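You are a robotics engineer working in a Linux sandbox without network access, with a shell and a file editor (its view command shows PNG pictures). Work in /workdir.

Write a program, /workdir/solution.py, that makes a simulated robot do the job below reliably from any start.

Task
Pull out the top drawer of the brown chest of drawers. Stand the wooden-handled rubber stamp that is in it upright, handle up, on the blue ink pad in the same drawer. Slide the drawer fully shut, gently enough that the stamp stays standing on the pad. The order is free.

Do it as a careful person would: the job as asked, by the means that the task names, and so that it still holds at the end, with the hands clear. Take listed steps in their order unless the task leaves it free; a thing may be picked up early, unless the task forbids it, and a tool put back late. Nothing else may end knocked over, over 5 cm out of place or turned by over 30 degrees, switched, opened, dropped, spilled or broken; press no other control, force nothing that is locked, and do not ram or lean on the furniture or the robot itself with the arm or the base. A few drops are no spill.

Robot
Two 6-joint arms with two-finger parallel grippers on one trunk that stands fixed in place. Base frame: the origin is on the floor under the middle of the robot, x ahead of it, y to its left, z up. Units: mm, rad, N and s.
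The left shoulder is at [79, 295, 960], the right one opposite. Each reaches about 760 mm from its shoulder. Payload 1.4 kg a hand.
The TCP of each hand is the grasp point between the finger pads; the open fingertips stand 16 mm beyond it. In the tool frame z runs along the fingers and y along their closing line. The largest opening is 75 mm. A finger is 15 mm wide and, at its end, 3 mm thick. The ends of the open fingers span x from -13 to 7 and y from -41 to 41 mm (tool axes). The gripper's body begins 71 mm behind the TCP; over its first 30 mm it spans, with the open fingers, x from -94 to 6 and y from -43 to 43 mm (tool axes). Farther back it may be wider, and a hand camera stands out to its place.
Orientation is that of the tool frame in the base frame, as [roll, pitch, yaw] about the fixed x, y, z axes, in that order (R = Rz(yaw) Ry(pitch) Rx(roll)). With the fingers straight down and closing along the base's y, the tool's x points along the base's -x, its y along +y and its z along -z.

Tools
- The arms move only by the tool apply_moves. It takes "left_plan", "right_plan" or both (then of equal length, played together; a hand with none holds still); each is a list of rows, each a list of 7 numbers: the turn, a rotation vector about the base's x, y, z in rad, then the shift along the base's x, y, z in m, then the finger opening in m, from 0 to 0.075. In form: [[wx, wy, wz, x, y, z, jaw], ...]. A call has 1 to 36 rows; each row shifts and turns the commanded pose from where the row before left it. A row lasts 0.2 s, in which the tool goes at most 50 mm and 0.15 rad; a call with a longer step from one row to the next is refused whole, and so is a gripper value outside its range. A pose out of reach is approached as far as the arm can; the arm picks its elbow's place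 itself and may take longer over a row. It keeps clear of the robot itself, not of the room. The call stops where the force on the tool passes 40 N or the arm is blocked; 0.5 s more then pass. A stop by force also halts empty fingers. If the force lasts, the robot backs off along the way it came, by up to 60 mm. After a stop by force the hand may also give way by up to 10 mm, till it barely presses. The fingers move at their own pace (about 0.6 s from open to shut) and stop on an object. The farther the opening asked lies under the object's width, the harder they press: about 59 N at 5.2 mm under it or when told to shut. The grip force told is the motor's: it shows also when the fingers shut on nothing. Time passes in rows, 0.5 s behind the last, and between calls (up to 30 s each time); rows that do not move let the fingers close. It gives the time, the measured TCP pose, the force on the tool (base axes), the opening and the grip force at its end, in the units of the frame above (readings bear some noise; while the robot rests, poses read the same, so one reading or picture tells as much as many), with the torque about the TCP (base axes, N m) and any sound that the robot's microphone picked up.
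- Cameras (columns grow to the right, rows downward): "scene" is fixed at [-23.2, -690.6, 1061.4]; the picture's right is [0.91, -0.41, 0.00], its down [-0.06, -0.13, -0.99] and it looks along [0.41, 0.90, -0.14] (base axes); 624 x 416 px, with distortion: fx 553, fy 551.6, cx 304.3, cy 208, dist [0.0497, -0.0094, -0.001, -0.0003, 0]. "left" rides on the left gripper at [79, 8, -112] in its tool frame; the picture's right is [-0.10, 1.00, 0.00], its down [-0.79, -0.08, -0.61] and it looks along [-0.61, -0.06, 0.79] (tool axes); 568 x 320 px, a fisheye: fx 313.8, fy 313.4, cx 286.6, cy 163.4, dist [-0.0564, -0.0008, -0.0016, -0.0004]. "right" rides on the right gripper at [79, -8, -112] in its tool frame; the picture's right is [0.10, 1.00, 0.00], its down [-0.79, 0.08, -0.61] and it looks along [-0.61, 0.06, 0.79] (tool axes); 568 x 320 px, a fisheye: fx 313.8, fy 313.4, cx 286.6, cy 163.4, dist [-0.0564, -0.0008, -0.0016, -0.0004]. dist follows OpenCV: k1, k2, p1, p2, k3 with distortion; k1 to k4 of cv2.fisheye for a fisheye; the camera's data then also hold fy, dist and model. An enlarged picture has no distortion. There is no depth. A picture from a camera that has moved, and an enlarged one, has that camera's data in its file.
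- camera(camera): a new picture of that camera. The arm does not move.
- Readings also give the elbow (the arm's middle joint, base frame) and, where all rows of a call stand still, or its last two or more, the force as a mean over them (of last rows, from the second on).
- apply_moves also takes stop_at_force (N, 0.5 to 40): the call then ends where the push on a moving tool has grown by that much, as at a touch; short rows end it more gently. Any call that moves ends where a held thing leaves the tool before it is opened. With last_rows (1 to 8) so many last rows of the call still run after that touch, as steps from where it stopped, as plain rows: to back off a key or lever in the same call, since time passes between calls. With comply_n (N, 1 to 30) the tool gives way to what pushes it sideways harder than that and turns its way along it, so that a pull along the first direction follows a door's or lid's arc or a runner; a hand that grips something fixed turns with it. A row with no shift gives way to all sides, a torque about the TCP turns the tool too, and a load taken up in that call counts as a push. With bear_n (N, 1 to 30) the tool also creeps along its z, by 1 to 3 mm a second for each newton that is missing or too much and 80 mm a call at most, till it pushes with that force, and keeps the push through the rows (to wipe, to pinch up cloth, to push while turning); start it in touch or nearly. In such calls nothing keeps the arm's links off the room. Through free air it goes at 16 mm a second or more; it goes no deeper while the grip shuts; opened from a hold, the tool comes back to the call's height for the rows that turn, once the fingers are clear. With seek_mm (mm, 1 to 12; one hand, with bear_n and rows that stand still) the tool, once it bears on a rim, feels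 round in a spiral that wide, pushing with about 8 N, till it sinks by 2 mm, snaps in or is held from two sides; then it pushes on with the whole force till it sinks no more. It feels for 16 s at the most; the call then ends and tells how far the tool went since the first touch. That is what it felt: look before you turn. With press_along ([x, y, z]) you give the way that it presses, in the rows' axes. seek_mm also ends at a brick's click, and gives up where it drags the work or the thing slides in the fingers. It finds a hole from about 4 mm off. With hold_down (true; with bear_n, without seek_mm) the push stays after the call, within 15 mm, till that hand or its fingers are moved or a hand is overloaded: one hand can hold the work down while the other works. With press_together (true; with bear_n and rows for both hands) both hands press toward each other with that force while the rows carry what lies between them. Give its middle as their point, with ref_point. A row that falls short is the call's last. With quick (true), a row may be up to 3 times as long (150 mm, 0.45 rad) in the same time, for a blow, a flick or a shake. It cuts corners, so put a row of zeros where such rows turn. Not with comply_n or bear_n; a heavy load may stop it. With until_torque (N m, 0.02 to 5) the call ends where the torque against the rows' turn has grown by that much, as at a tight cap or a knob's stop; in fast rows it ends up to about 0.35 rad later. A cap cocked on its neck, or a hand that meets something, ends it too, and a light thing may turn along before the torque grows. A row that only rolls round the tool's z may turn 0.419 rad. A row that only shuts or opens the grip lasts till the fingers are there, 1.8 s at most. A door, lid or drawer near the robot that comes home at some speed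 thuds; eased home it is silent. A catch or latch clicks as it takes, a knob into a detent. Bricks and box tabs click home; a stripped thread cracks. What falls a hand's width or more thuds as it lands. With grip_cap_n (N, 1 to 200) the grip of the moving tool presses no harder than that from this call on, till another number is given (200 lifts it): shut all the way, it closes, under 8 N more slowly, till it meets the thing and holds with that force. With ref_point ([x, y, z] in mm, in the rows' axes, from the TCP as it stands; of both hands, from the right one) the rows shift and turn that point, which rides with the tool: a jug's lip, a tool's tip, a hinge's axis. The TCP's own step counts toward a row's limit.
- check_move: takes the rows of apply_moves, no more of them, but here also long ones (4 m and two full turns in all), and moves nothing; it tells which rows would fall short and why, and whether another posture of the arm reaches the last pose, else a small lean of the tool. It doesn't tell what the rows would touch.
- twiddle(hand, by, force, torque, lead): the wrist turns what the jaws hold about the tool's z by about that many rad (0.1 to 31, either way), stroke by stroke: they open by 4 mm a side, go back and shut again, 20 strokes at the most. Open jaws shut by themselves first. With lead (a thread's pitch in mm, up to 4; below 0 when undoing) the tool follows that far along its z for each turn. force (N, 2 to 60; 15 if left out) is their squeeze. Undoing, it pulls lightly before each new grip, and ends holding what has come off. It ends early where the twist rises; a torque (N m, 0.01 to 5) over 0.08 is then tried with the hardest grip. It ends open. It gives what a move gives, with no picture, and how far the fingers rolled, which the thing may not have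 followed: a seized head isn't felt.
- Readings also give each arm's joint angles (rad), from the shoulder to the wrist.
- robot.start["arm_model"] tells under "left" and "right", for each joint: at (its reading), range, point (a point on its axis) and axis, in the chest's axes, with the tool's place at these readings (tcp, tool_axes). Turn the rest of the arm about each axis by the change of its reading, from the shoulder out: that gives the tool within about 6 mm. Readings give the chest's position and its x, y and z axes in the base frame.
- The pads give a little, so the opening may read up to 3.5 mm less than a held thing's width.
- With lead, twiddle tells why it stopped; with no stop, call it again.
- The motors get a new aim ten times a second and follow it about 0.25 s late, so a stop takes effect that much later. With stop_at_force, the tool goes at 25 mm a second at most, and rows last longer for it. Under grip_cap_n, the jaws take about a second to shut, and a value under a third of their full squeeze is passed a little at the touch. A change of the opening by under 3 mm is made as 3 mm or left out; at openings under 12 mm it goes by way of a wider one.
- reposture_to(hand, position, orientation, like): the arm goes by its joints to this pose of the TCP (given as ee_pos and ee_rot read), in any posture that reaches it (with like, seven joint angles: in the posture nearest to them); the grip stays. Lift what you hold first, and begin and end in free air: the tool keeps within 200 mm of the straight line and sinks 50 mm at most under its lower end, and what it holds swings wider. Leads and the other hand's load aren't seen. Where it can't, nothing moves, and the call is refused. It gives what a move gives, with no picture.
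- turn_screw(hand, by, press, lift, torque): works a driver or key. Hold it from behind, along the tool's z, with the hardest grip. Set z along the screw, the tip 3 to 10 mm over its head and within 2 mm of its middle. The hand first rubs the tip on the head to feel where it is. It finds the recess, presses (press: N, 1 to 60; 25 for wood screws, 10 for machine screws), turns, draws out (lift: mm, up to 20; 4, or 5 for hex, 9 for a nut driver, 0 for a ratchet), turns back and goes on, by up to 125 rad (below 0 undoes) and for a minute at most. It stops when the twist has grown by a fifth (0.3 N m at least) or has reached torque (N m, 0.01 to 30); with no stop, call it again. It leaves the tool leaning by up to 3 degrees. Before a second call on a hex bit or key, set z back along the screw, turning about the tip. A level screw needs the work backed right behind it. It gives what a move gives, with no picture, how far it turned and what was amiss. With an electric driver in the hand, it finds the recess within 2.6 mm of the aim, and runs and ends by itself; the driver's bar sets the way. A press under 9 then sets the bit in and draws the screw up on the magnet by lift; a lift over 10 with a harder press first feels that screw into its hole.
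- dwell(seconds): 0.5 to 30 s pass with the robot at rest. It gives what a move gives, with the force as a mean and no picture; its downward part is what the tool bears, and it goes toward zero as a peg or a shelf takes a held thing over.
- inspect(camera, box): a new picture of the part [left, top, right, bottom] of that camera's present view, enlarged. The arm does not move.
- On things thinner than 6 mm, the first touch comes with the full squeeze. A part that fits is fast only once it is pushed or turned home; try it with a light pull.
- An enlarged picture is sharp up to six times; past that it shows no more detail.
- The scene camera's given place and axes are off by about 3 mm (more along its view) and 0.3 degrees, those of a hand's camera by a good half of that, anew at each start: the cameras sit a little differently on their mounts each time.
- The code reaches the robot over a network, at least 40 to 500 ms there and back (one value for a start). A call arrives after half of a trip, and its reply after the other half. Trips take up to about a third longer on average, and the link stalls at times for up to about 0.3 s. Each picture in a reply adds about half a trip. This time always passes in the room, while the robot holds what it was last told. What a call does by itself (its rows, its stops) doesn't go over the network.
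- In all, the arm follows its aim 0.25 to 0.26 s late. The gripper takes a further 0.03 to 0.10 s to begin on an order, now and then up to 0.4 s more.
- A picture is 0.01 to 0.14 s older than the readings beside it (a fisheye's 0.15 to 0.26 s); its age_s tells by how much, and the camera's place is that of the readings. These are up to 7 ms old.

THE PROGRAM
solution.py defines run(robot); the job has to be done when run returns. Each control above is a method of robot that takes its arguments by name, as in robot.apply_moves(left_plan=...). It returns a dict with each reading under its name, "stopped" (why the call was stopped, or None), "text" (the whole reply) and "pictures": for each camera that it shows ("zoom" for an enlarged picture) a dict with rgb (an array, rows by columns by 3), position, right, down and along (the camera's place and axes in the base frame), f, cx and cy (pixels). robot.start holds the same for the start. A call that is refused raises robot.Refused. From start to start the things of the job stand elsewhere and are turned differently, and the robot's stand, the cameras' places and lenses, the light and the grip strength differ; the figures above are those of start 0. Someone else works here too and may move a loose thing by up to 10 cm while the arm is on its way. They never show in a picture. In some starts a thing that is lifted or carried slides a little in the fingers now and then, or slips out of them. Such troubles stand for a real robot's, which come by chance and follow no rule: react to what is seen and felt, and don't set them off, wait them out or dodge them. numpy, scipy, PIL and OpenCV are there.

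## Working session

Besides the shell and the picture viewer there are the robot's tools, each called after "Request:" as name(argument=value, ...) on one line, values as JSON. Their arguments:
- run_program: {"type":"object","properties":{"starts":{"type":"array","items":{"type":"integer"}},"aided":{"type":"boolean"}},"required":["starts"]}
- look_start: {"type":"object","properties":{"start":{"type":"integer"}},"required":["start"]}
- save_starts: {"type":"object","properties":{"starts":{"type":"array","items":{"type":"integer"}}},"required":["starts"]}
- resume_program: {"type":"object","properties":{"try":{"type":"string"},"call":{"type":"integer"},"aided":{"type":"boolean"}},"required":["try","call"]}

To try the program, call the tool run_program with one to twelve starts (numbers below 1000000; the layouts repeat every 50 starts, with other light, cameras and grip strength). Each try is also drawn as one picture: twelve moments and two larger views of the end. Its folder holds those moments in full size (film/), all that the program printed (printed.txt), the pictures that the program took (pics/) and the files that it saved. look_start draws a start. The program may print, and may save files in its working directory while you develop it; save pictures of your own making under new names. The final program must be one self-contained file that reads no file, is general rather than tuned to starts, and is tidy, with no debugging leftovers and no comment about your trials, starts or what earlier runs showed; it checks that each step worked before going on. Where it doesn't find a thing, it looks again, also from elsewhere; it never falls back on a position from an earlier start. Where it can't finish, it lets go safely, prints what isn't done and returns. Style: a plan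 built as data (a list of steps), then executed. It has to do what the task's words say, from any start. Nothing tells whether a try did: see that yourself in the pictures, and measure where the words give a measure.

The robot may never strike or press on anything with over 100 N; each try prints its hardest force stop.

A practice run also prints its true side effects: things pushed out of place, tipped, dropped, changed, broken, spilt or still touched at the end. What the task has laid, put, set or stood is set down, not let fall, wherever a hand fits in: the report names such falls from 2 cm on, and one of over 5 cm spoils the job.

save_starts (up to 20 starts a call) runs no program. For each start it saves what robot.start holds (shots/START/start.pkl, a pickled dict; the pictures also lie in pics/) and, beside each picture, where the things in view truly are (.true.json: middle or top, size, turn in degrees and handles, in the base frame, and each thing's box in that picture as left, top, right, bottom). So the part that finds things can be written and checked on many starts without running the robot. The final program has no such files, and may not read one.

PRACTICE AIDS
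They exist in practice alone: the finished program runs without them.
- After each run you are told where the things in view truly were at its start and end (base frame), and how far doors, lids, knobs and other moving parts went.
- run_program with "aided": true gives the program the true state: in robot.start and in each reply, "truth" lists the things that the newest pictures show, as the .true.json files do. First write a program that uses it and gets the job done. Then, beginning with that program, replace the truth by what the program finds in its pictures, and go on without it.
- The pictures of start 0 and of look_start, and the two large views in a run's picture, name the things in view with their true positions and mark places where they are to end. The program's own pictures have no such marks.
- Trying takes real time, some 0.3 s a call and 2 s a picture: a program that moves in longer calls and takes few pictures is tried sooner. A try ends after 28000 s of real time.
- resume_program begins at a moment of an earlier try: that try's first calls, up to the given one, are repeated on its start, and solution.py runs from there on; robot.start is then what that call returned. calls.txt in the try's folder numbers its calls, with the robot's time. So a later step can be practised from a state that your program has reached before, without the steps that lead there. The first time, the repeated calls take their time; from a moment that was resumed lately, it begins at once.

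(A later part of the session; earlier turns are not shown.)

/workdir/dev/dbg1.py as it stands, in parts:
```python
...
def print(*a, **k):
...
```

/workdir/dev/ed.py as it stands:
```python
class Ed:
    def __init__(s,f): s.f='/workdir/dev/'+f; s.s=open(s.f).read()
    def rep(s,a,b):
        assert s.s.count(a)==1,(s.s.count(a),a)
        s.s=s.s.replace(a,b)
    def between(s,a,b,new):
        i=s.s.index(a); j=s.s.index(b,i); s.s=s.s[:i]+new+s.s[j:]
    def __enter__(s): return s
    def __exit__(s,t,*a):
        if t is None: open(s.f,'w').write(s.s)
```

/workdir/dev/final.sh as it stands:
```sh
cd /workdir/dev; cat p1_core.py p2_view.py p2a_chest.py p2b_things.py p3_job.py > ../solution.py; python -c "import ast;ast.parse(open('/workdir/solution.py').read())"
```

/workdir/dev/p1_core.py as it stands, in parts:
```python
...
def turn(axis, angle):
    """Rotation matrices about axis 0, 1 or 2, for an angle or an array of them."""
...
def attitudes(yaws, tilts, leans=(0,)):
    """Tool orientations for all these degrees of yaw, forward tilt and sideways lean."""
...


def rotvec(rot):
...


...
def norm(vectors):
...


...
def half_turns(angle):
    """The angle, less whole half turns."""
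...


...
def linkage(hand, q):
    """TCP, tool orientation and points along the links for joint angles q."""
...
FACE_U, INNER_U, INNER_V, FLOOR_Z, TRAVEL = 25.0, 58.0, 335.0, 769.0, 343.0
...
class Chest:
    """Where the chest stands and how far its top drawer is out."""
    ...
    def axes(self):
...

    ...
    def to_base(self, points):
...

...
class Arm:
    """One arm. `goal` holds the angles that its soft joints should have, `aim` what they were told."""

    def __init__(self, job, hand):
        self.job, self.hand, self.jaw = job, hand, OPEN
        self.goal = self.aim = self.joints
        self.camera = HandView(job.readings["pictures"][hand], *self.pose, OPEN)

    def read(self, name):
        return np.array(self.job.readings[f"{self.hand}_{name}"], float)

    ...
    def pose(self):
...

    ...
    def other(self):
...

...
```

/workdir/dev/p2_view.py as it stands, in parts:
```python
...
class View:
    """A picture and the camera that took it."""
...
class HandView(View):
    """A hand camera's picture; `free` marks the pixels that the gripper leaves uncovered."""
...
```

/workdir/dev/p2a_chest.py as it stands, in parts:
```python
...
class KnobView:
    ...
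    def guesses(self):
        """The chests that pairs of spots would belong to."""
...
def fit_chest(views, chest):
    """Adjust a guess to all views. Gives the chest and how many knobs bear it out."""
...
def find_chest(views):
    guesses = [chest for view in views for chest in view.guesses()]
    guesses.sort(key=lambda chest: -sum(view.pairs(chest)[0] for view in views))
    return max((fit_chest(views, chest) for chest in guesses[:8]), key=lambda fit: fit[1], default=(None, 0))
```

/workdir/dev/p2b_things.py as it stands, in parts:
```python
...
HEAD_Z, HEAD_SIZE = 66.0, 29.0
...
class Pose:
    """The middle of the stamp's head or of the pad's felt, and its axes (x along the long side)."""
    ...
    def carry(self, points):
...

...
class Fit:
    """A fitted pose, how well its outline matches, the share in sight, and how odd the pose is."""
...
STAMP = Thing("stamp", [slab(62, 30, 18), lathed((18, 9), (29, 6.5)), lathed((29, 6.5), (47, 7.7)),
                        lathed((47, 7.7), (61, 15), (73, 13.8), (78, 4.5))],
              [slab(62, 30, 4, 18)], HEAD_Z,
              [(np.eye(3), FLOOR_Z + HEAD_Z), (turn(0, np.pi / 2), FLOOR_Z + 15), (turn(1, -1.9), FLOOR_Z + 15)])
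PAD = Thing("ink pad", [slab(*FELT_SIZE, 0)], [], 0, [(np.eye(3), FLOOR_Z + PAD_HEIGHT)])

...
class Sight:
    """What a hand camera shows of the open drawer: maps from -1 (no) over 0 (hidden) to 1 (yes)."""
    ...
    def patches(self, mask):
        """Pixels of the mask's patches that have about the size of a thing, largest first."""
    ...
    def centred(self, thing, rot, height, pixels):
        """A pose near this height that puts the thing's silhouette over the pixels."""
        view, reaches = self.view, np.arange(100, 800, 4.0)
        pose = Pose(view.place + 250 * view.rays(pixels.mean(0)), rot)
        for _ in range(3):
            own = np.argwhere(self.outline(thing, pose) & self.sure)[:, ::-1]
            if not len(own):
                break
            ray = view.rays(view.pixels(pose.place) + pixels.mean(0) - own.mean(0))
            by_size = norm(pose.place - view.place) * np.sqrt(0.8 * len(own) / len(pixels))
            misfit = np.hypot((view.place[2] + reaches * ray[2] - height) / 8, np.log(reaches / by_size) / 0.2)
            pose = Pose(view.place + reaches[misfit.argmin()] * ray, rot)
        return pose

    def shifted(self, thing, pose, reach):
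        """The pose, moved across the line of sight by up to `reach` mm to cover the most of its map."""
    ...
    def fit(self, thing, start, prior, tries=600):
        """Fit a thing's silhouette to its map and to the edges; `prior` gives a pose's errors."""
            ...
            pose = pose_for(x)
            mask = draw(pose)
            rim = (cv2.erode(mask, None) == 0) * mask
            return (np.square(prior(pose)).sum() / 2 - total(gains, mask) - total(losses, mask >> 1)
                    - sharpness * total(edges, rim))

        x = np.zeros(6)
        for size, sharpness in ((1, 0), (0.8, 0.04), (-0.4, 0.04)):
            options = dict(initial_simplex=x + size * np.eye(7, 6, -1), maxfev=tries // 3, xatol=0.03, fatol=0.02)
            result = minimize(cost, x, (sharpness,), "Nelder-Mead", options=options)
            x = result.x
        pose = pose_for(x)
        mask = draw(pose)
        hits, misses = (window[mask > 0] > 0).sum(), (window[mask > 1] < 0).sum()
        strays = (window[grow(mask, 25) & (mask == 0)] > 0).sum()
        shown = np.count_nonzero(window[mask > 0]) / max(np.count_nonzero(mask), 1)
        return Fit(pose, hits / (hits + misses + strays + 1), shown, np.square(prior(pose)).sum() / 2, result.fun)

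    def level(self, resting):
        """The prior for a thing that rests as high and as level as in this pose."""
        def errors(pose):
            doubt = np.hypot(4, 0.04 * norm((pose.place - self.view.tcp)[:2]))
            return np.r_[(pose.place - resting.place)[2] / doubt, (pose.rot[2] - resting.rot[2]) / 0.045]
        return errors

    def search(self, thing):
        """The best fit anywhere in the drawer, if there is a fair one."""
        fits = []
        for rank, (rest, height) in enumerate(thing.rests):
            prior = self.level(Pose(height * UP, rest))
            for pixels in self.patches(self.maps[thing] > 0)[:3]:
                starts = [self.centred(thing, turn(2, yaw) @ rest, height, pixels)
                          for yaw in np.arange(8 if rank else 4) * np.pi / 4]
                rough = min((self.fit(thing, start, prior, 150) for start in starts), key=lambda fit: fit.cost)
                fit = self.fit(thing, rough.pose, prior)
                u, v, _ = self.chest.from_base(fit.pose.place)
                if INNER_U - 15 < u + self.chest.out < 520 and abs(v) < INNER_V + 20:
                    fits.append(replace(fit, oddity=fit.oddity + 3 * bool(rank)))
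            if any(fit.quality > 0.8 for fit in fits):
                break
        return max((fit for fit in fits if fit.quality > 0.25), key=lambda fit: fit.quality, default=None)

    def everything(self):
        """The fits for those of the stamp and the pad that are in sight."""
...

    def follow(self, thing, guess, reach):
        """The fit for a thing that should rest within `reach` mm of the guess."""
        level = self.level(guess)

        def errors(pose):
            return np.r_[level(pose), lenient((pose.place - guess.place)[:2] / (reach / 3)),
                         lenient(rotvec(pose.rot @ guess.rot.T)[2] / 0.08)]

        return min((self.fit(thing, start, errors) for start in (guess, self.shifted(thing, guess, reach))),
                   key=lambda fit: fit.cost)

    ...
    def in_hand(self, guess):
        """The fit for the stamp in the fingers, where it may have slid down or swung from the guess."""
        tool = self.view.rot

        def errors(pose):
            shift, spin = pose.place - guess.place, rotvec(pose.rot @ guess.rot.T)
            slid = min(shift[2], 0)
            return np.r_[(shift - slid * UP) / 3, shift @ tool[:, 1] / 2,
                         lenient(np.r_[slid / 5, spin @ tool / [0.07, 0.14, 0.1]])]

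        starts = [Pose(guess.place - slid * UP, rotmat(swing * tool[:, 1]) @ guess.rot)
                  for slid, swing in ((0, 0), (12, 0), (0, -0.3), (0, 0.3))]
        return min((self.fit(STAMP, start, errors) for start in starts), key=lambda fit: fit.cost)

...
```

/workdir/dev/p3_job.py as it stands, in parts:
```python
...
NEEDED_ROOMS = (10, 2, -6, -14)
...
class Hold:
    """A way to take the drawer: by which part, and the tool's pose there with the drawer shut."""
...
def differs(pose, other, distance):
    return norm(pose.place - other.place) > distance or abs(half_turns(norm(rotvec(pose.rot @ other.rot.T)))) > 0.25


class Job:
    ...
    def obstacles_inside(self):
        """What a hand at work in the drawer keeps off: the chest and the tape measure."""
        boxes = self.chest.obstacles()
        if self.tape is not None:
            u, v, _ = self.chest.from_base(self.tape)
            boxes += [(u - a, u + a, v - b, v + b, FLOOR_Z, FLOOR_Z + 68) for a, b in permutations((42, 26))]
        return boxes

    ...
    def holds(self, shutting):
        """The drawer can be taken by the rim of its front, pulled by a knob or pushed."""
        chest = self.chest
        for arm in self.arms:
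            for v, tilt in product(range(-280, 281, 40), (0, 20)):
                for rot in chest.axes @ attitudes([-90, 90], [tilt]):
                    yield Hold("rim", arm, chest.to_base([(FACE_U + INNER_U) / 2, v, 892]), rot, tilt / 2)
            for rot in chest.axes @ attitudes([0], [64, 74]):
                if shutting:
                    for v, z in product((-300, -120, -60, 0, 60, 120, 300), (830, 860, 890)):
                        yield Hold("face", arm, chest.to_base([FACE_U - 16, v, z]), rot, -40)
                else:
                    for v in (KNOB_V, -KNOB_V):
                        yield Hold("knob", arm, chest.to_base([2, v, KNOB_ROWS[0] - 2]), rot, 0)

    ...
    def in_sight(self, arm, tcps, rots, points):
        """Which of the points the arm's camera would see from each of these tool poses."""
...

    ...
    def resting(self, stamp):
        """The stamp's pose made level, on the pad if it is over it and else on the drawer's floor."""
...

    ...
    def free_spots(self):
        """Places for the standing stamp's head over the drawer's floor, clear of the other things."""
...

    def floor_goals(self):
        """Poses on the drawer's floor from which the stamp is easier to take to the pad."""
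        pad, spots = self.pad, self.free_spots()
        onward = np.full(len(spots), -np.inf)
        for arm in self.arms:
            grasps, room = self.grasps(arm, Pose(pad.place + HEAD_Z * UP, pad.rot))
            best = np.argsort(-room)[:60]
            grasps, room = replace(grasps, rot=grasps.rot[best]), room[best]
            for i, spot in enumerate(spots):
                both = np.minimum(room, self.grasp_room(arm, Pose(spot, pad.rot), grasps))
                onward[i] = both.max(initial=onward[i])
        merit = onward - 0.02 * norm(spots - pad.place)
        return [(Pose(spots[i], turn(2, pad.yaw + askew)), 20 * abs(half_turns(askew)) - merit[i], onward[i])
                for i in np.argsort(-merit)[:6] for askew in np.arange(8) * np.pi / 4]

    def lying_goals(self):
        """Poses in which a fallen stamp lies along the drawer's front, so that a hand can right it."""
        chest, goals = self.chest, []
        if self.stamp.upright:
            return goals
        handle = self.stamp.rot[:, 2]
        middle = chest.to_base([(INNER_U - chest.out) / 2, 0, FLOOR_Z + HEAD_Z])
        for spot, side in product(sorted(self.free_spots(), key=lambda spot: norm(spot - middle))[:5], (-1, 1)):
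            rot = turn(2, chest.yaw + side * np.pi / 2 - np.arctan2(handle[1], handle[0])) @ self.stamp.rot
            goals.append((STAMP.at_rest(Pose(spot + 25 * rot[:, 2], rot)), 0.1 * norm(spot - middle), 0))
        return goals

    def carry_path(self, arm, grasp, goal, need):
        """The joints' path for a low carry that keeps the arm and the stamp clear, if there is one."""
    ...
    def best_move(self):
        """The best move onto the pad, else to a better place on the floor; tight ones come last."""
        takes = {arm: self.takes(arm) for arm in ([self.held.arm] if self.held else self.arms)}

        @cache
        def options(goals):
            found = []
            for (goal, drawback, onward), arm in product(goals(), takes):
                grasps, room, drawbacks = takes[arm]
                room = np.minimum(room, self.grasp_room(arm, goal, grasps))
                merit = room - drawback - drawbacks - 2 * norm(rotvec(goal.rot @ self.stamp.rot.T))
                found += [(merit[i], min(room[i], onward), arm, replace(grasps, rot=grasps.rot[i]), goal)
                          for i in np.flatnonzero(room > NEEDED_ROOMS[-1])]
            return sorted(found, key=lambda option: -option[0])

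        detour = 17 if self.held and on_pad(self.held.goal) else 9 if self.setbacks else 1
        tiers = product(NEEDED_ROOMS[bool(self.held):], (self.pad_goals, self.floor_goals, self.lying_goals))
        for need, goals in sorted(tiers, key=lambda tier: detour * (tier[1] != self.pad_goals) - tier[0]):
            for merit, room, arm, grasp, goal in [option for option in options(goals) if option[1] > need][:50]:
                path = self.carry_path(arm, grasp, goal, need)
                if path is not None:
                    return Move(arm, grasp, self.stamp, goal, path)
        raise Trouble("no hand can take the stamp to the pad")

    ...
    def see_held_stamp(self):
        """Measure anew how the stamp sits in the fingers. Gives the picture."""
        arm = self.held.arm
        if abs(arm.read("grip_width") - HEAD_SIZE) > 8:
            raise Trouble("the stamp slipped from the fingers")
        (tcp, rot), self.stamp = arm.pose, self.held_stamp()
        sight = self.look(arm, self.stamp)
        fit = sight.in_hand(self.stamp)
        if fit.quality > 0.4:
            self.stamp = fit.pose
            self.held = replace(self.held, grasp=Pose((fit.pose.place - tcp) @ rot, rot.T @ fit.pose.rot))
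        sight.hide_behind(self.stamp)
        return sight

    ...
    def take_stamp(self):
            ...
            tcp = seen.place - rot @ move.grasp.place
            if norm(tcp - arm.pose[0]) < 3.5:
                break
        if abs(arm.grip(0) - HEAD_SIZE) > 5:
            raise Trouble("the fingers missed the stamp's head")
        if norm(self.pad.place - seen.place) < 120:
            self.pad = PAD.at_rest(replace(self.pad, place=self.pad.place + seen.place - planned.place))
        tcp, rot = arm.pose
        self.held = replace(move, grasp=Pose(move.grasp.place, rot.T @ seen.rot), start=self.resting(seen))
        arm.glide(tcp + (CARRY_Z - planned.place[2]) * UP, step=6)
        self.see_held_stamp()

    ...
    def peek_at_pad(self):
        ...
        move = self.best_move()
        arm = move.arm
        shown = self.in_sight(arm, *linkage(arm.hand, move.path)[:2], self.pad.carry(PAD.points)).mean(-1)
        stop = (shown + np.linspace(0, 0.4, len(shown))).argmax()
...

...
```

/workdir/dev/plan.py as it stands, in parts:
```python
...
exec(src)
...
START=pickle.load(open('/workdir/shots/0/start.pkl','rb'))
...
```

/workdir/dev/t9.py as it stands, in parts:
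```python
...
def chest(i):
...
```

```bash
cd /workdir/dev && python - <<'E'
from ed import Ed
with Ed('p1_core.py') as e:
    e.rep('''"""One arm. `goal` holds the angles that its soft joints should have, `aim` what they were told."""''',
          '''"""One arm. `goal` is where its soft joints should be, `aim` where they were told to go."""''')
with Ed('p2a_chest.py') as e:
    e.rep("    return max((fit_chest(views, chest) for chest in guesses[:8]), key=lambda fit: fit[1], default=(None, 0))",
          "    fits = [fit_chest(views, chest) for chest in guesses[:8]]\n    return max(fits, key=lambda fit: fit[1], default=(None, 0))")
with Ed('p2b_things.py') as e:
    e.rep("[(np.eye(3), FLOOR_Z + HEAD_Z), (turn(0, np.pi / 2), FLOOR_Z + 15), (turn(1, -1.9), FLOOR_Z + 15)])",
          "[(np.eye(3), FLOOR_Z + HEAD_Z), (turn(0, np.pi / 2), FLOOR_Z + 15),\n               (turn(1, -1.9), FLOOR_Z + 15)])")
    e.rep("misfit = np.hypot((view.place[2] + reaches * ray[2] - height) / 8, np.log(reaches / by_size) / 0.2)",
          "misfit = np.hypot((view.place[2] + reaches * ray[2] - height) / 8,\n                              np.log(reaches / by_size) / 0.2)")
    e.rep("options = dict(initial_simplex=x + size * np.eye(7, 6, -1), maxfev=tries // 3, xatol=0.03, fatol=0.02)",
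          "options = dict(initial_simplex=x + size * np.eye(7, 6, -1), maxfev=tries // 3,\n                           xatol=0.03, fatol=0.02)")
    e.rep("        return Fit(pose, hits / (hits + misses + strays + 1), shown, np.square(prior(pose)).sum() / 2, result.fun)",
          "        oddity = np.square(prior(pose)).sum() / 2\n        return Fit(pose, hits / (hits + misses + strays + 1), shown, oddity, result.fun)")
    e.rep("                rough = min((self.fit(thing, start, prior, 150) for start in starts), key=lambda fit: fit.cost)\n",
          "                rough = self.best_fit(thing, starts, prior, 150)\n")
    e.rep("        return max((fit for fit in fits if fit.quality > 0.25), key=lambda fit: fit.quality, default=None)",
          "        fair = [fit for fit in fits if fit.quality > 0.25]\n        return max(fair, key=lambda fit: fit.quality, default=None)")
    e.rep("        return min((self.fit(thing, start, errors) for start in (guess, self.shifted(thing, guess, reach))),\n                   key=lambda fit: fit.cost)",
          "        return self.best_fit(thing, (guess, self.shifted(thing, guess, reach)), errors)")
    e.rep("        return min((self.fit(STAMP, start, errors) for start in starts), key=lambda fit: fit.cost)",
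          "        return self.best_fit(STAMP, starts, errors)")
    e.rep("    def level(self, resting):",
          "    def best_fit(self, thing, starts, prior, tries=600):\n        return min((self.fit(thing, start, prior, tries) for start in starts), key=lambda fit: fit.cost)\n\n    def level(self, resting):")
with Ed('p3_job.py') as e:
    e.rep("    return norm(pose.place - other.place) > distance or abs(half_turns(norm(rotvec(pose.rot @ other.rot.T)))) > 0.25",
          "    angle = half_turns(norm(rotvec(pose.rot @ other.rot.T)))\n    return norm(pose.place - other.place) > distance or abs(angle) > 0.25")
    e.rep("boxes += [(u - a, u + a, v - b, v + b, FLOOR_Z, FLOOR_Z + 68) for a, b in permutations((42, 26))]",
          "boxes += [(u - a, u + a, v - b, v + b, FLOOR_Z, FLOOR_Z + 68)\n                      for a, b in permutations((42, 26))]")
    e.rep('''                for rot in chest.axes @ attitudes([-90, 90], [tilt]):
                    yield Hold("rim", arm, chest.to_base([(FACE_U + INNER_U) / 2, v, 892]), rot, tilt / 2)''',
          '''                tcp = chest.to_base([(FACE_U + INNER_U) / 2, v, 892])
                for rot in chest.axes @ attitudes([-90, 90], [tilt]):
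                    yield Hold("rim", arm, tcp, rot, tilt / 2)''')
    e.rep('''        return [(Pose(spots[i], turn(2, pad.yaw + askew)), 20 * abs(half_turns(askew)) - merit[i], onward[i])
''','''        return [(Pose(spots[i], turn(2, pad.yaw + askew)),
                 20 * abs(half_turns(askew)) - merit[i], onward[i])
''')
    e.between("        handle = self.stamp.rot[:, 2]\n","            goals.append(",'''        heading = np.arctan2(self.stamp.rot[1, 2], self.stamp.rot[0, 2])
        middle = chest.to_base([(INNER_U - chest.out) / 2, 0, FLOOR_Z + HEAD_Z])
        spots = sorted(self.free_spots(), key=lambda spot: norm(spot - middle))
        for spot, side in product(spots[:5], (-1, 1)):
            rot = turn(2, chest.yaw + side * np.pi / 2 - heading) @ self.stamp.rot
''')
    e.between("        tiers = product(NEEDED_ROOMS[bool","                path = self.carry_path(arm, grasp, goal, need)",'''        tiers = sorted(product(NEEDED_ROOMS[bool(self.held):],
                               (self.pad_goals, self.floor_goals, self.lying_goals)),
                       key=lambda tier: detour * (tier[1] != self.pad_goals) - tier[0])
        for need, goals in tiers:
            roomy = [choice for _, room, *choice in options(goals) if room > need]
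            for arm, grasp, goal in roomy[:50]:
''')
    e.rep("            self.held = replace(self.held, grasp=Pose((fit.pose.place - tcp) @ rot, rot.T @ fit.pose.rot))",
          "            grasp = Pose((fit.pose.place - tcp) @ rot, rot.T @ fit.pose.rot)\n            self.held = replace(self.held, grasp=grasp)")
    e.rep("        self.held = replace(move, grasp=Pose(move.grasp.place, rot.T @ seen.rot), start=self.resting(seen))",
          "        grasp = Pose(move.grasp.place, rot.T @ seen.rot)\n        self.held = replace(move, grasp=grasp, start=self.resting(seen))")
    e.rep("        arm = move.arm\n        shown = self.in_sight(arm, *linkage(arm.hand, move.path)[:2], self.pad.carry(PAD.points)).mean(-1)",
          "        arm, felt = move.arm, self.pad.carry(PAD.points)\n        shown = self.in_sight(arm, *linkage(arm.hand, move.path)[:2], felt).mean(-1)")
E
sh final.sh; awk 'length>105{print FILENAME": "FNR": "length": "$0}' ../solution.py; awk 'length>100' ../solution.py | wc -l
python - <<'E'
import ast,re,collections
src=open('/workdir/solution.py').read(); t=ast.parse(src)
names=collections.Counter(re.findall(r'[A-Za-z_]\w*',src))
for n in ast.walk(t):
    if isinstance(n,(ast.FunctionDef,ast.ClassDef)) and names[n.name]<2: print('unused def',n.name)
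    if isinstance(n,ast.Name) and isinstance(n.ctx,ast.Store) and names[n.id]<2: print('unused var',n.id)
    if isinstance(n,ast.alias) and names[(n.asname or n.name)]<2: print('unused import',n.name)
for f in ast.walk(t):
    if isinstance(f,ast.FunctionDef):
        st={n.id for n in ast.walk(f) if isinstance(n,ast.Name) and isinstance(n.ctx,ast.Store)}|{a.arg for a in f.args.args}
        ld={n.id for n in ast.walk(f) if isinstance(n,ast.Name) and isinstance(n.ctx,ast.Load)}
        if st-ld-{'_','self'}: print(f.name,st-ld)
E
grep -n '#' ../solution.py | grep -v -- '-----'
```

```text
28
unused def run
95:# Balls (x, y, z, radius) that cover the tool. A finger's y counts from its inner face.
411:# Corners of a finger (y counts from its inner face) and of the gripper's body, in the tool frame.
```

Request:
run_program(starts=[304,317,328], aided=false)

```text
start 304: the program ran to its end; ended at 349 s after 143 calls; force stops 0; side effects: none; picture: runs/029_start304/film.png
truly, at the start (base frame, mm): top chest drawer middle [710.0, -710.0, 810.0], slid to 0.0 (shut 0.0, open 343.0)
truly, at the end (base frame, mm): top chest drawer middle [468.0, -468.0, 810.0], slid to 343.0 (shut 0.0, open 343.0); size stamp middle [718.0, -424.0, 823.0], turned 147.0 degrees; ink pad middle [724.0, -460.0, 777.0], turned 140.0 degrees
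truly, parts that move: top chest drawer slides from 0 (shut) to 343 (open) mm: 0 at the start, 0 to 343 on the way, 343 at the end; heel strap turns from 0 (shut) to 150 (open) degrees: 0 at the start, 0 to 0 on the way, 0 at the end; heel strap turns from 0 (shut) to 150 (open) degrees: 0 at the start, 0 to 0 on the way, 0 at the end; second chest drawer slides from 0 (shut) to 343 (open) mm: 0 at the start, 0 to 0 on the way, 0 at the end; heel strap turns from 0 (shut) to 150 (open) degrees: 0 at the start, 0 to 0 on the way, 0 at the end; kitchen scale tare button slides from 0 (shut) to 2 (open) mm: -0 at the start, -0 to -0 on the way, -0 at the end
Could not see that the stamp stands on the felt: the stamp is too near the felt's edge.
Could not find the stamp and the ink pad: the ink pad is nowhere in sight.
Could not find the stamp and the ink pad: the ink pad is nowhere in sight.
Could not find the stamp and the ink pad: the ink pad is nowhere in sight.
Not done: find the stamp and the ink pad; pick up the stamp; stand the stamp on the pad; see that the stamp stands on the felt; slide the drawer shut; take the hands clear

start 317: the program ran to its end; ended at 325 s after 134 calls; force stops 0; side effects: none; picture: runs/029_start317/film.png
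truly, at the start (base frame, mm): top chest drawer middle [805.0, 100.0, 810.0], slid to 0.0 (shut 0.0, open 343.0); heel strap middle [700.0, 290.0, 1015.0], turned to 0.0 degrees (shut 0.0, open 150.0); heel strap middle [700.0, 380.0, 1015.0], turned to 0.0 degrees (shut 0.0, open 150.0)
truly, at the end (base frame, mm): top chest drawer middle [805.0, 100.0, 810.0], slid to -0.0 (shut 0.0, open 343.0); size stamp middle [904.0, 292.0, 822.0], turned -167.0 degrees; ink pad middle [911.0, 257.0, 777.0], turned -154.0 degrees
truly, parts that move: top chest drawer slides from 0 (shut) to 343 (open) mm: 0 at the start, 0 to 343 on the way, -0 at the end; heel strap turns from 0 (shut) to 150 (open) degrees: 0 at the start, 0 to 0 on the way, 0 at the end; heel strap turns from 0 (shut) to 150 (open) degrees: 0 at the start, 0 to 0 on the way, 0 at the end; second chest drawer slides from 0 (shut) to 343 (open) mm: 0 at the start, 0 to 0 on the way, 0 at the end; heel strap turns from 0 (shut) to 150 (open) degrees: 0 at the start, 0 to 0 on the way, 0 at the end
Could not pull out the top drawer: the left arm was stopped (stopped in row 8 (left hand): the arm was blocked (hand on something outside); the commanded pose is now the measured one).
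Could not stand the stamp on the pad: the ink pad is not where it was.
The stamp stands on the ink pad and the drawer is shut.

start 328: the program ran to its end; ended at 248 s after 103 calls; force stops 0; side effects: none; picture: runs/029_start328/film.png
truly, at the start (base frame, mm): top chest drawer middle [755.0, -100.0, 810.0], slid to 0.0 (shut 0.0, open 343.0); heel strap middle [650.0, 180.0, 1015.0], turned to 0.0 degrees (shut 0.0, open 150.0); heel strap middle [650.0, 90.0, 1015.0], turned to 0.0 degrees (shut 0.0, open 150.0); right finished sandal middle [701.0, 179.0, 991.0], turned 0.0 degrees; left finished sandal middle [701.0, 91.0, 991.0], turned 0.0 degrees
truly, at the end (base frame, mm): top chest drawer middle [755.0, -100.0, 810.0], slid to -0.0 (shut 0.0, open 343.0); size stamp middle [684.0, 175.0, 822.0], turned -82.0 degrees; ink pad middle [725.0, 176.0, 777.0], turned -90.0 degrees; heel strap middle [650.0, 180.0, 1015.0], turned to 0.0 degrees (shut 0.0, open 150.0)
truly, parts that move: top chest drawer slides from 0 (shut) to 343 (open) mm: 0 at the start, 0 to 343 on the way, -0 at the end; heel strap turns from 0 (shut) to 150 (open) degrees: 0 at the start, 0 to 0 on the way, 0 at the end; heel strap turns from 0 (shut) to 150 (open) degrees: 0 at the start, 0 to 0 on the way, 0 at the end; heel strap turns from 0 (shut) to 150 (open) degrees: 0 at the start, 0 to 0 on the way, 0 at the end; second chest drawer slides from 0 (shut) to 343 (open) mm: 0 at the start, 0 to 0 on the way, 0 at the end
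The stamp stands on the ink pad and the drawer is shut.
```

View /workdir/runs/029_start304/film.png

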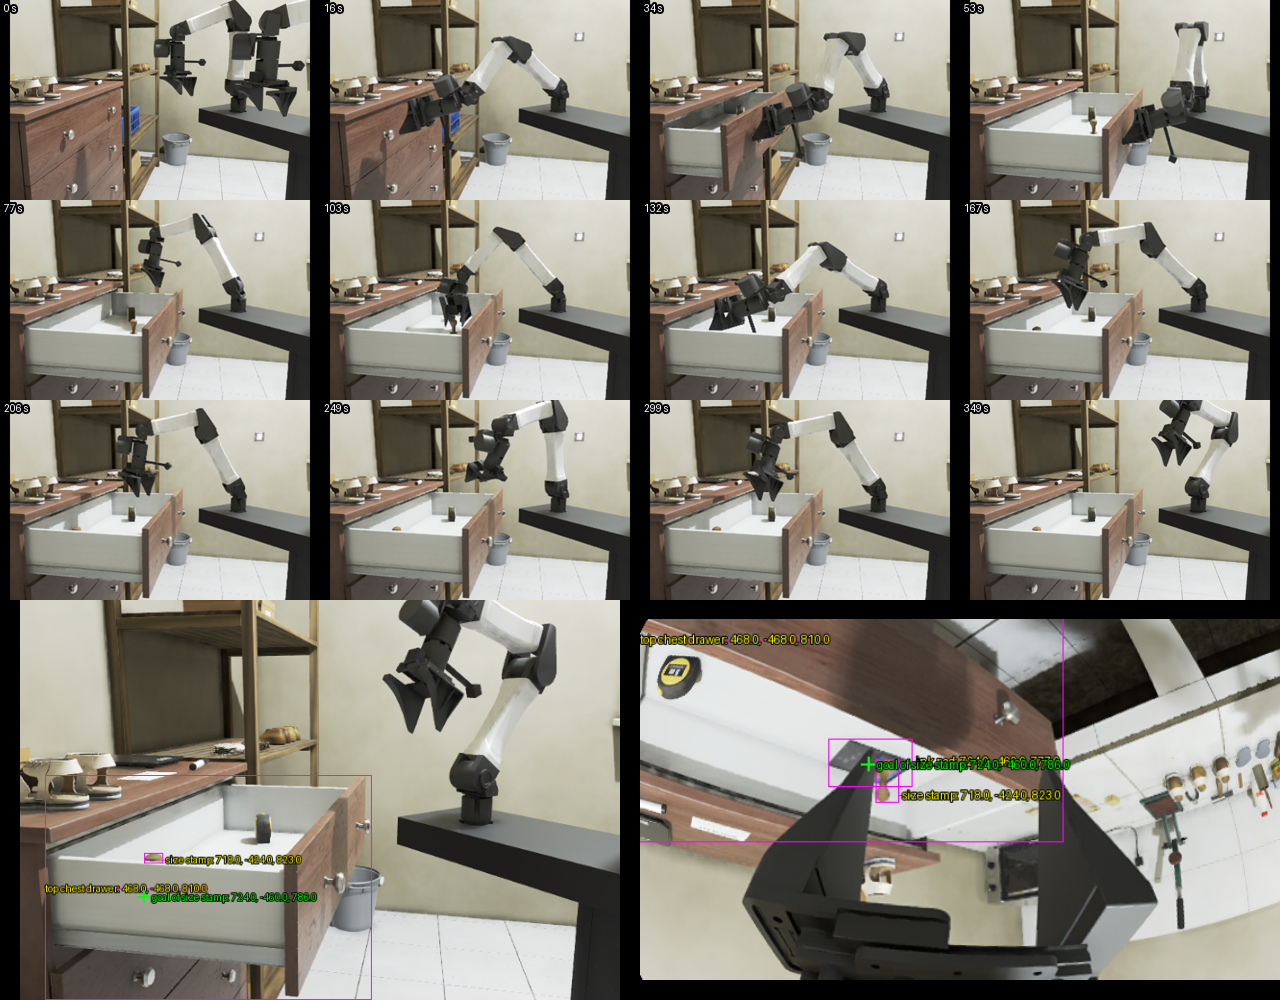

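```bash
cd /workdir; ls runs/029_start304/pics | grep png | tr '\n' ' '; echo; grep -n camera runs/029_start304/calls.txt | cut -c1-100; cat dev/mont.py
```

```text
000_left.png 000_right.png 000_scene.png 004_scene.png 005_left.png 006_right.png 010_right.png 042_right.png 045_right.png 048_right.png 050_right.png 054_right.png 058_right.png 060_right.png 064_right.png 066_right.png 069_right.png 086_right.png 090_right.png 092_right.png 095_right.png 097_right.png 099_right.png 102_right.png 104_right.png 107_right.png 109_right.png 111_right.png 114_right.png 116_right.png 120_right.png 122_right.png 124_right.png 127_right.png 129_right.png 131_right.png 134_right.png 136_right.png 138_right.png 141_right.png 143_right.png 145_right.png 149_right.png 151_right.png 154_right.png 156_right.png 158_right.png 160_right.png 163_right.png 165_right.png 167_right.png 170_right.png 172_right.png 174_right.png 
3:3 7.3 s camera
4:4 7.9 s camera
5:5 8.4 s camera
8:8 17.0 s camera
32:32 72.2 s camera
34:34 76.8 s camera
36:36 85.0 s camera
38:38 89.0 s camera
41:41 98.1 s camera
44:44 102.8 s camera
46:46 104.5 s camera
49:49 108.7 s camera
51:51 113.0 s camera
53:53 117.8 s camera
67:67 143.3 s camera
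70:70 153.4 s camera
72:72 158.9 s camera
74:74 166.7 s camera
76:76 171.1 s camera
78:78 175.2 s camera
80:80 182.1 s camera
82:82 187.3 s camera
84:84 194.3 s camera
86:86 197.9 s camera
88:88 200.8 s camera
90:90 206.5 s camera
92:92 210.3 s camera
95:95 220.9 s camera
97:97 226.4 s camera
99:99 231.1 s camera
101:101 234.9 s camera
103:103 238.8 s camera
105:105 244.4 s camera
107:107 249.6 s camera
109:109 257.2 s camera
111:111 261.5 s camera
113:113 266.7 s camera
115:115 271.4 s camera
117:117 275.6 s camera
120:120 286.1 s camera
122:122 292.0 s camera
124:124 298.8 s camera
126:126 301.6 s camera
128:128 307.1 s camera
130:130 311.4 s camera
132:132 318.0 s camera
134:134 323.3 s camera
136:136 330.3 s camera
138:138 335.1 s camera
140:140 339.4 s camera
142:142 344.8 s camera
import sys
from PIL import Image, ImageDraw
out=sys.argv[1]; nc=int(sys.argv[2]); fs=sys.argv[3:]
ims=[]
for f in fs:
    im=Image.open(f).convert('RGB')
    if im.size==(568,320): im=im.rotate(180)
    ImageDraw.Draw(im).text((5,5),'/'.join(f.split('/')[-3::2]),fill='red'); ims.append(im)
w=max(i.size[0] for i in ims); h=max(i.size[1] for i in ims)
W=Image.new('RGB',(w*nc,h*((len(ims)+nc-1)//nc)))
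for j,im in enumerate(ims): W.paste(im,((j%nc)*w,(j//nc)*h))
W.save(out)
```

```bash
cd /workdir; P=runs/029_start304/pics; python dev/mont.py /tmp/m.png 3 $P/048_right.png $P/050_right.png $P/064_right.png $P/066_right.png $P/069_right.png $P/086_right.png $P/090_right.png $P/092_right.png $P/095_right.png $P/097_right.png $P/099_right.png $P/102_right.png; sed -n 46,70p runs/029_start304/calls.txt | cut -c1-200; cat $P/069_right.json | head -50 | tr '\n' ' '
```

```text
46 104.5 s camera
47 106.3 s apply_moves
48 108.5 s apply_moves
49 108.7 s camera
50 112.9 s apply_moves
51 113.0 s camera
52 117.7 s apply_moves
53 117.8 s camera
54 120.5 s apply_moves
55 121.5 s apply_moves
56 122.5 s apply_moves
57 123.5 s apply_moves
58 124.5 s apply_moves
59 125.7 s apply_moves
60 127.0 s apply_moves
61 128.4 s apply_moves
62 129.8 s apply_moves
63 130.6 s apply_moves
64 131.8 s apply_moves
65 133.8 s apply_moves
66 143.2 s apply_moves
67 143.3 s camera
68 148.7 s apply_moves
69 153.3 s apply_moves
70 153.4 s camera
{"position": [614.5, -318.8, 840.8], "right": [0.7462, 0.6638, -0.0522], "down": [-0.1285, 0.2206, 0.9669], "along": [0.6533, -0.7147, 0.2498], "f": 313.8, "cx": 286.6, "cy": 163.4, "fy": 313.4, "dist": [-0.0564, -0.0008, -0.0016, -0.0004], "model": "fisheye", "age_s": 0.166}
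```

View /tmp/m.png

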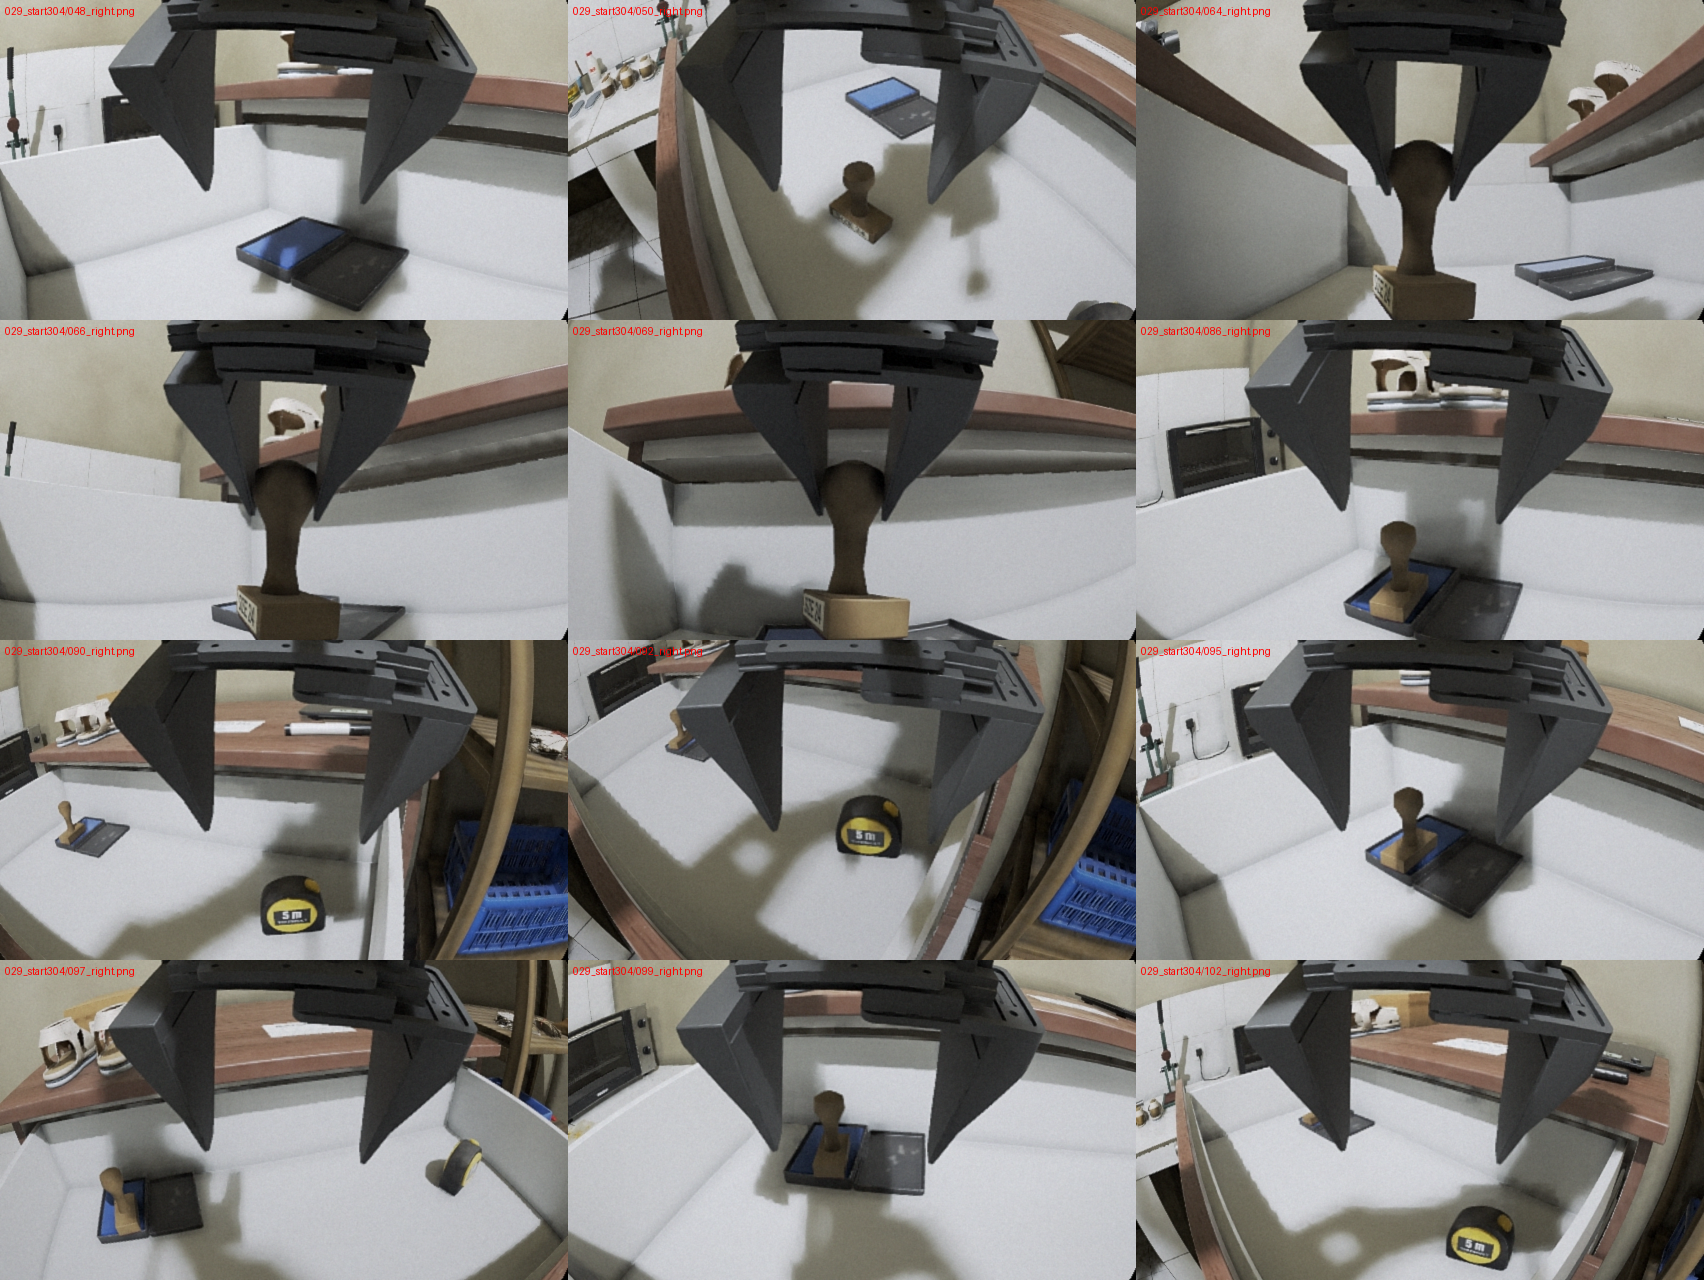

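```bash
cd /workdir/dev; cat > off.py <<'E'
import json,sys,glob
from PIL import Image
from plan import *
import plan
def load(path,jaw=75):
    p=json.load(open(path[:-4]+'.json')); p['rgb']=np.array(Image.open(path).convert('RGB'))
    hand='left' if 'left' in path.split('/')[-1] else 'right'
    s=START; ref=View(s['pictures'][hand]); rot0=Rotation.from_euler('xyz',s[hand+'_ee_rot']).as_matrix(); tcp0=np.array(s[hand+'_ee_pos'])
    v=View(p); rot=v.axes@ref.axes.T@rot0; tcp=v.place-rot@rot0.T@(ref.place-tcp0)
    return HandView(p,tcp,rot,jaw)
E
cat > t44.py <<'E'
from off import *
ch=Chest(590,-590,np.radians(-45),343)
for f in sorted(glob.glob('/workdir/runs/029_start304/pics/*_right.png'))[13:30]:
    s=Sight(load(f),ch); fits=s.everything()
    print(f[-13:],[(k.name,round(v.match,2),round(v.shown,2),round(v.oddity,1),round(v.quality,2),v.pose.place,round(np.degrees(v.pose.yaw))) for k,v in fits.items()], len(s.patches(s.maps[PAD]>0)))
E
python t44.py | sed 's/np.float64//g;s/array//g'
```

```text
086_right.png [('stamp', (0.94), (0.92), (3.0), (0.86), ([ 720.9, -429.1,  844.4]), 148), ('ink pad', (0.76), (0.32), (0.3), (0.39), ([ 737.7, -438.3,  785. ]), 144)] 2
090_right.png [('stamp', (0.79), (0.99), (1.3), (0.75), ([ 667.6, -414.8,  807.7]), 145)] 1
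092_right.png [('stamp', (0.94), (0.25), (3.0), (0.32), ([ 659.4, -441. ,  784.2]), -36)] 0
095_right.png [('stamp', (0.88), (0.93), (2.0), (0.83), ([ 720.1, -420.5,  842.3]), 151), ('ink pad', (0.77), (0.3), (0.3), (0.37), ([ 741.9, -428.5,  779.8]), -32)] 1
097_right.png [('stamp', (0.9), (0.97), (1.3), (0.87), ([ 707.9, -420.2,  835.4]), 153), ('ink pad', (0.82), (0.35), (0.1), (0.47), ([ 717.8, -424. ,  781.3]), 144)] 2
099_right.png [('stamp', (0.92), (0.92), (3.2), (0.84), ([ 720. , -423.1,  847. ]), 150), ('ink pad', (0.86), (0.32), (0.9), (0.44), ([ 748.9, -436.6,  776.3]), -36)] 2
102_right.png [] 0
104_right.png [('stamp', (0.95), (0.97), (2.5), (0.89), ([ 721.6, -414.3,  845.7]), 151), ('ink pad', (0.73), (0.45), (0.4), (0.54), ([ 745.3, -423.8,  790.4]), -35)] 2
107_right.png [('stamp', (0.92), (0.93), (1.5), (0.88), ([ 734. , -427.2,  843. ]), 148), ('ink pad', (0.81), (0.34), (0.4), (0.45), ([ 750.3, -438.9,  787.7]), -35)] 1
109_right.png [('stamp', (0.87), (0.99), (1.6), (0.83), ([ 704.4, -424.2,  829.8]), 150), ('ink pad', (0.77), (0.25), (0.6), (0.31), ([ 714.7, -432.5,  772.9]), 146)] 1
111_right.png [('stamp', (0.84), (0.94), (2.0), (0.79), ([ 720.7, -419.6,  841. ]), 151), ('ink pad', (0.71), (0.32), (0.3), (0.37), ([ 741.8, -432.4,  782.8]), 148)] 1
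114_right.png [('stamp', (0.86), (0.99), (1.3), (0.82), ([ 702. , -410.3,  832.7]), 152), ('ink pad', (0.79), (0.33), (0.3), (0.43), ([ 706.1, -417.3,  784.2]), 145)] 2
116_right.png [('stamp', (0.89), (0.95), (1.7), (0.85), ([ 716.2, -422.3,  840.5]), 151), ('ink pad', (0.79), (0.31), (0.1), (0.4), ([ 732.6, -430. ,  781.5]), 147)] 2
120_right.png [('stamp', (0.79), (0.96), (1.5), (0.75), ([ 670.8, -431.1,  804.9]), -29)] 0
122_right.png [] 0
124_right.png [('stamp', (0.88), (0.72), (0.7), (0.87), ([ 721.1, -421.7,  831.8]), 149), ('ink pad', (0.54), (0.41), (0.2), (0.37), ([ 760.2, -427.5,  780. ]), 58)] 1
127_right.png [('stamp', (0.9), (0.97), (1.6), (0.86), ([ 707.5, -419.8,  836.5]), 151), ('ink pad', (0.82), (0.34), (0.2), (0.46), ([ 717.8, -423.2,  782. ]), 146)] 2
```

```bash
cd /workdir; P=runs/029_start317/pics; ls $P | grep png | tr '\n' ' '; python dev/mont.py /tmp/m.png 3 $(ls $P/*.png | sed -n 8,22p)
```

```text
000_left.png 000_right.png 000_scene.png 004_scene.png 005_left.png 006_right.png 009_right.png 056_left.png 060_right.png 064_left.png 067_left.png 070_left.png 074_left.png 078_left.png 080_left.png 097_left.png 101_right.png 105_left.png 107_left.png 111_left.png 115_left.png 119_left.png 121_left.png 134_left.png 
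```

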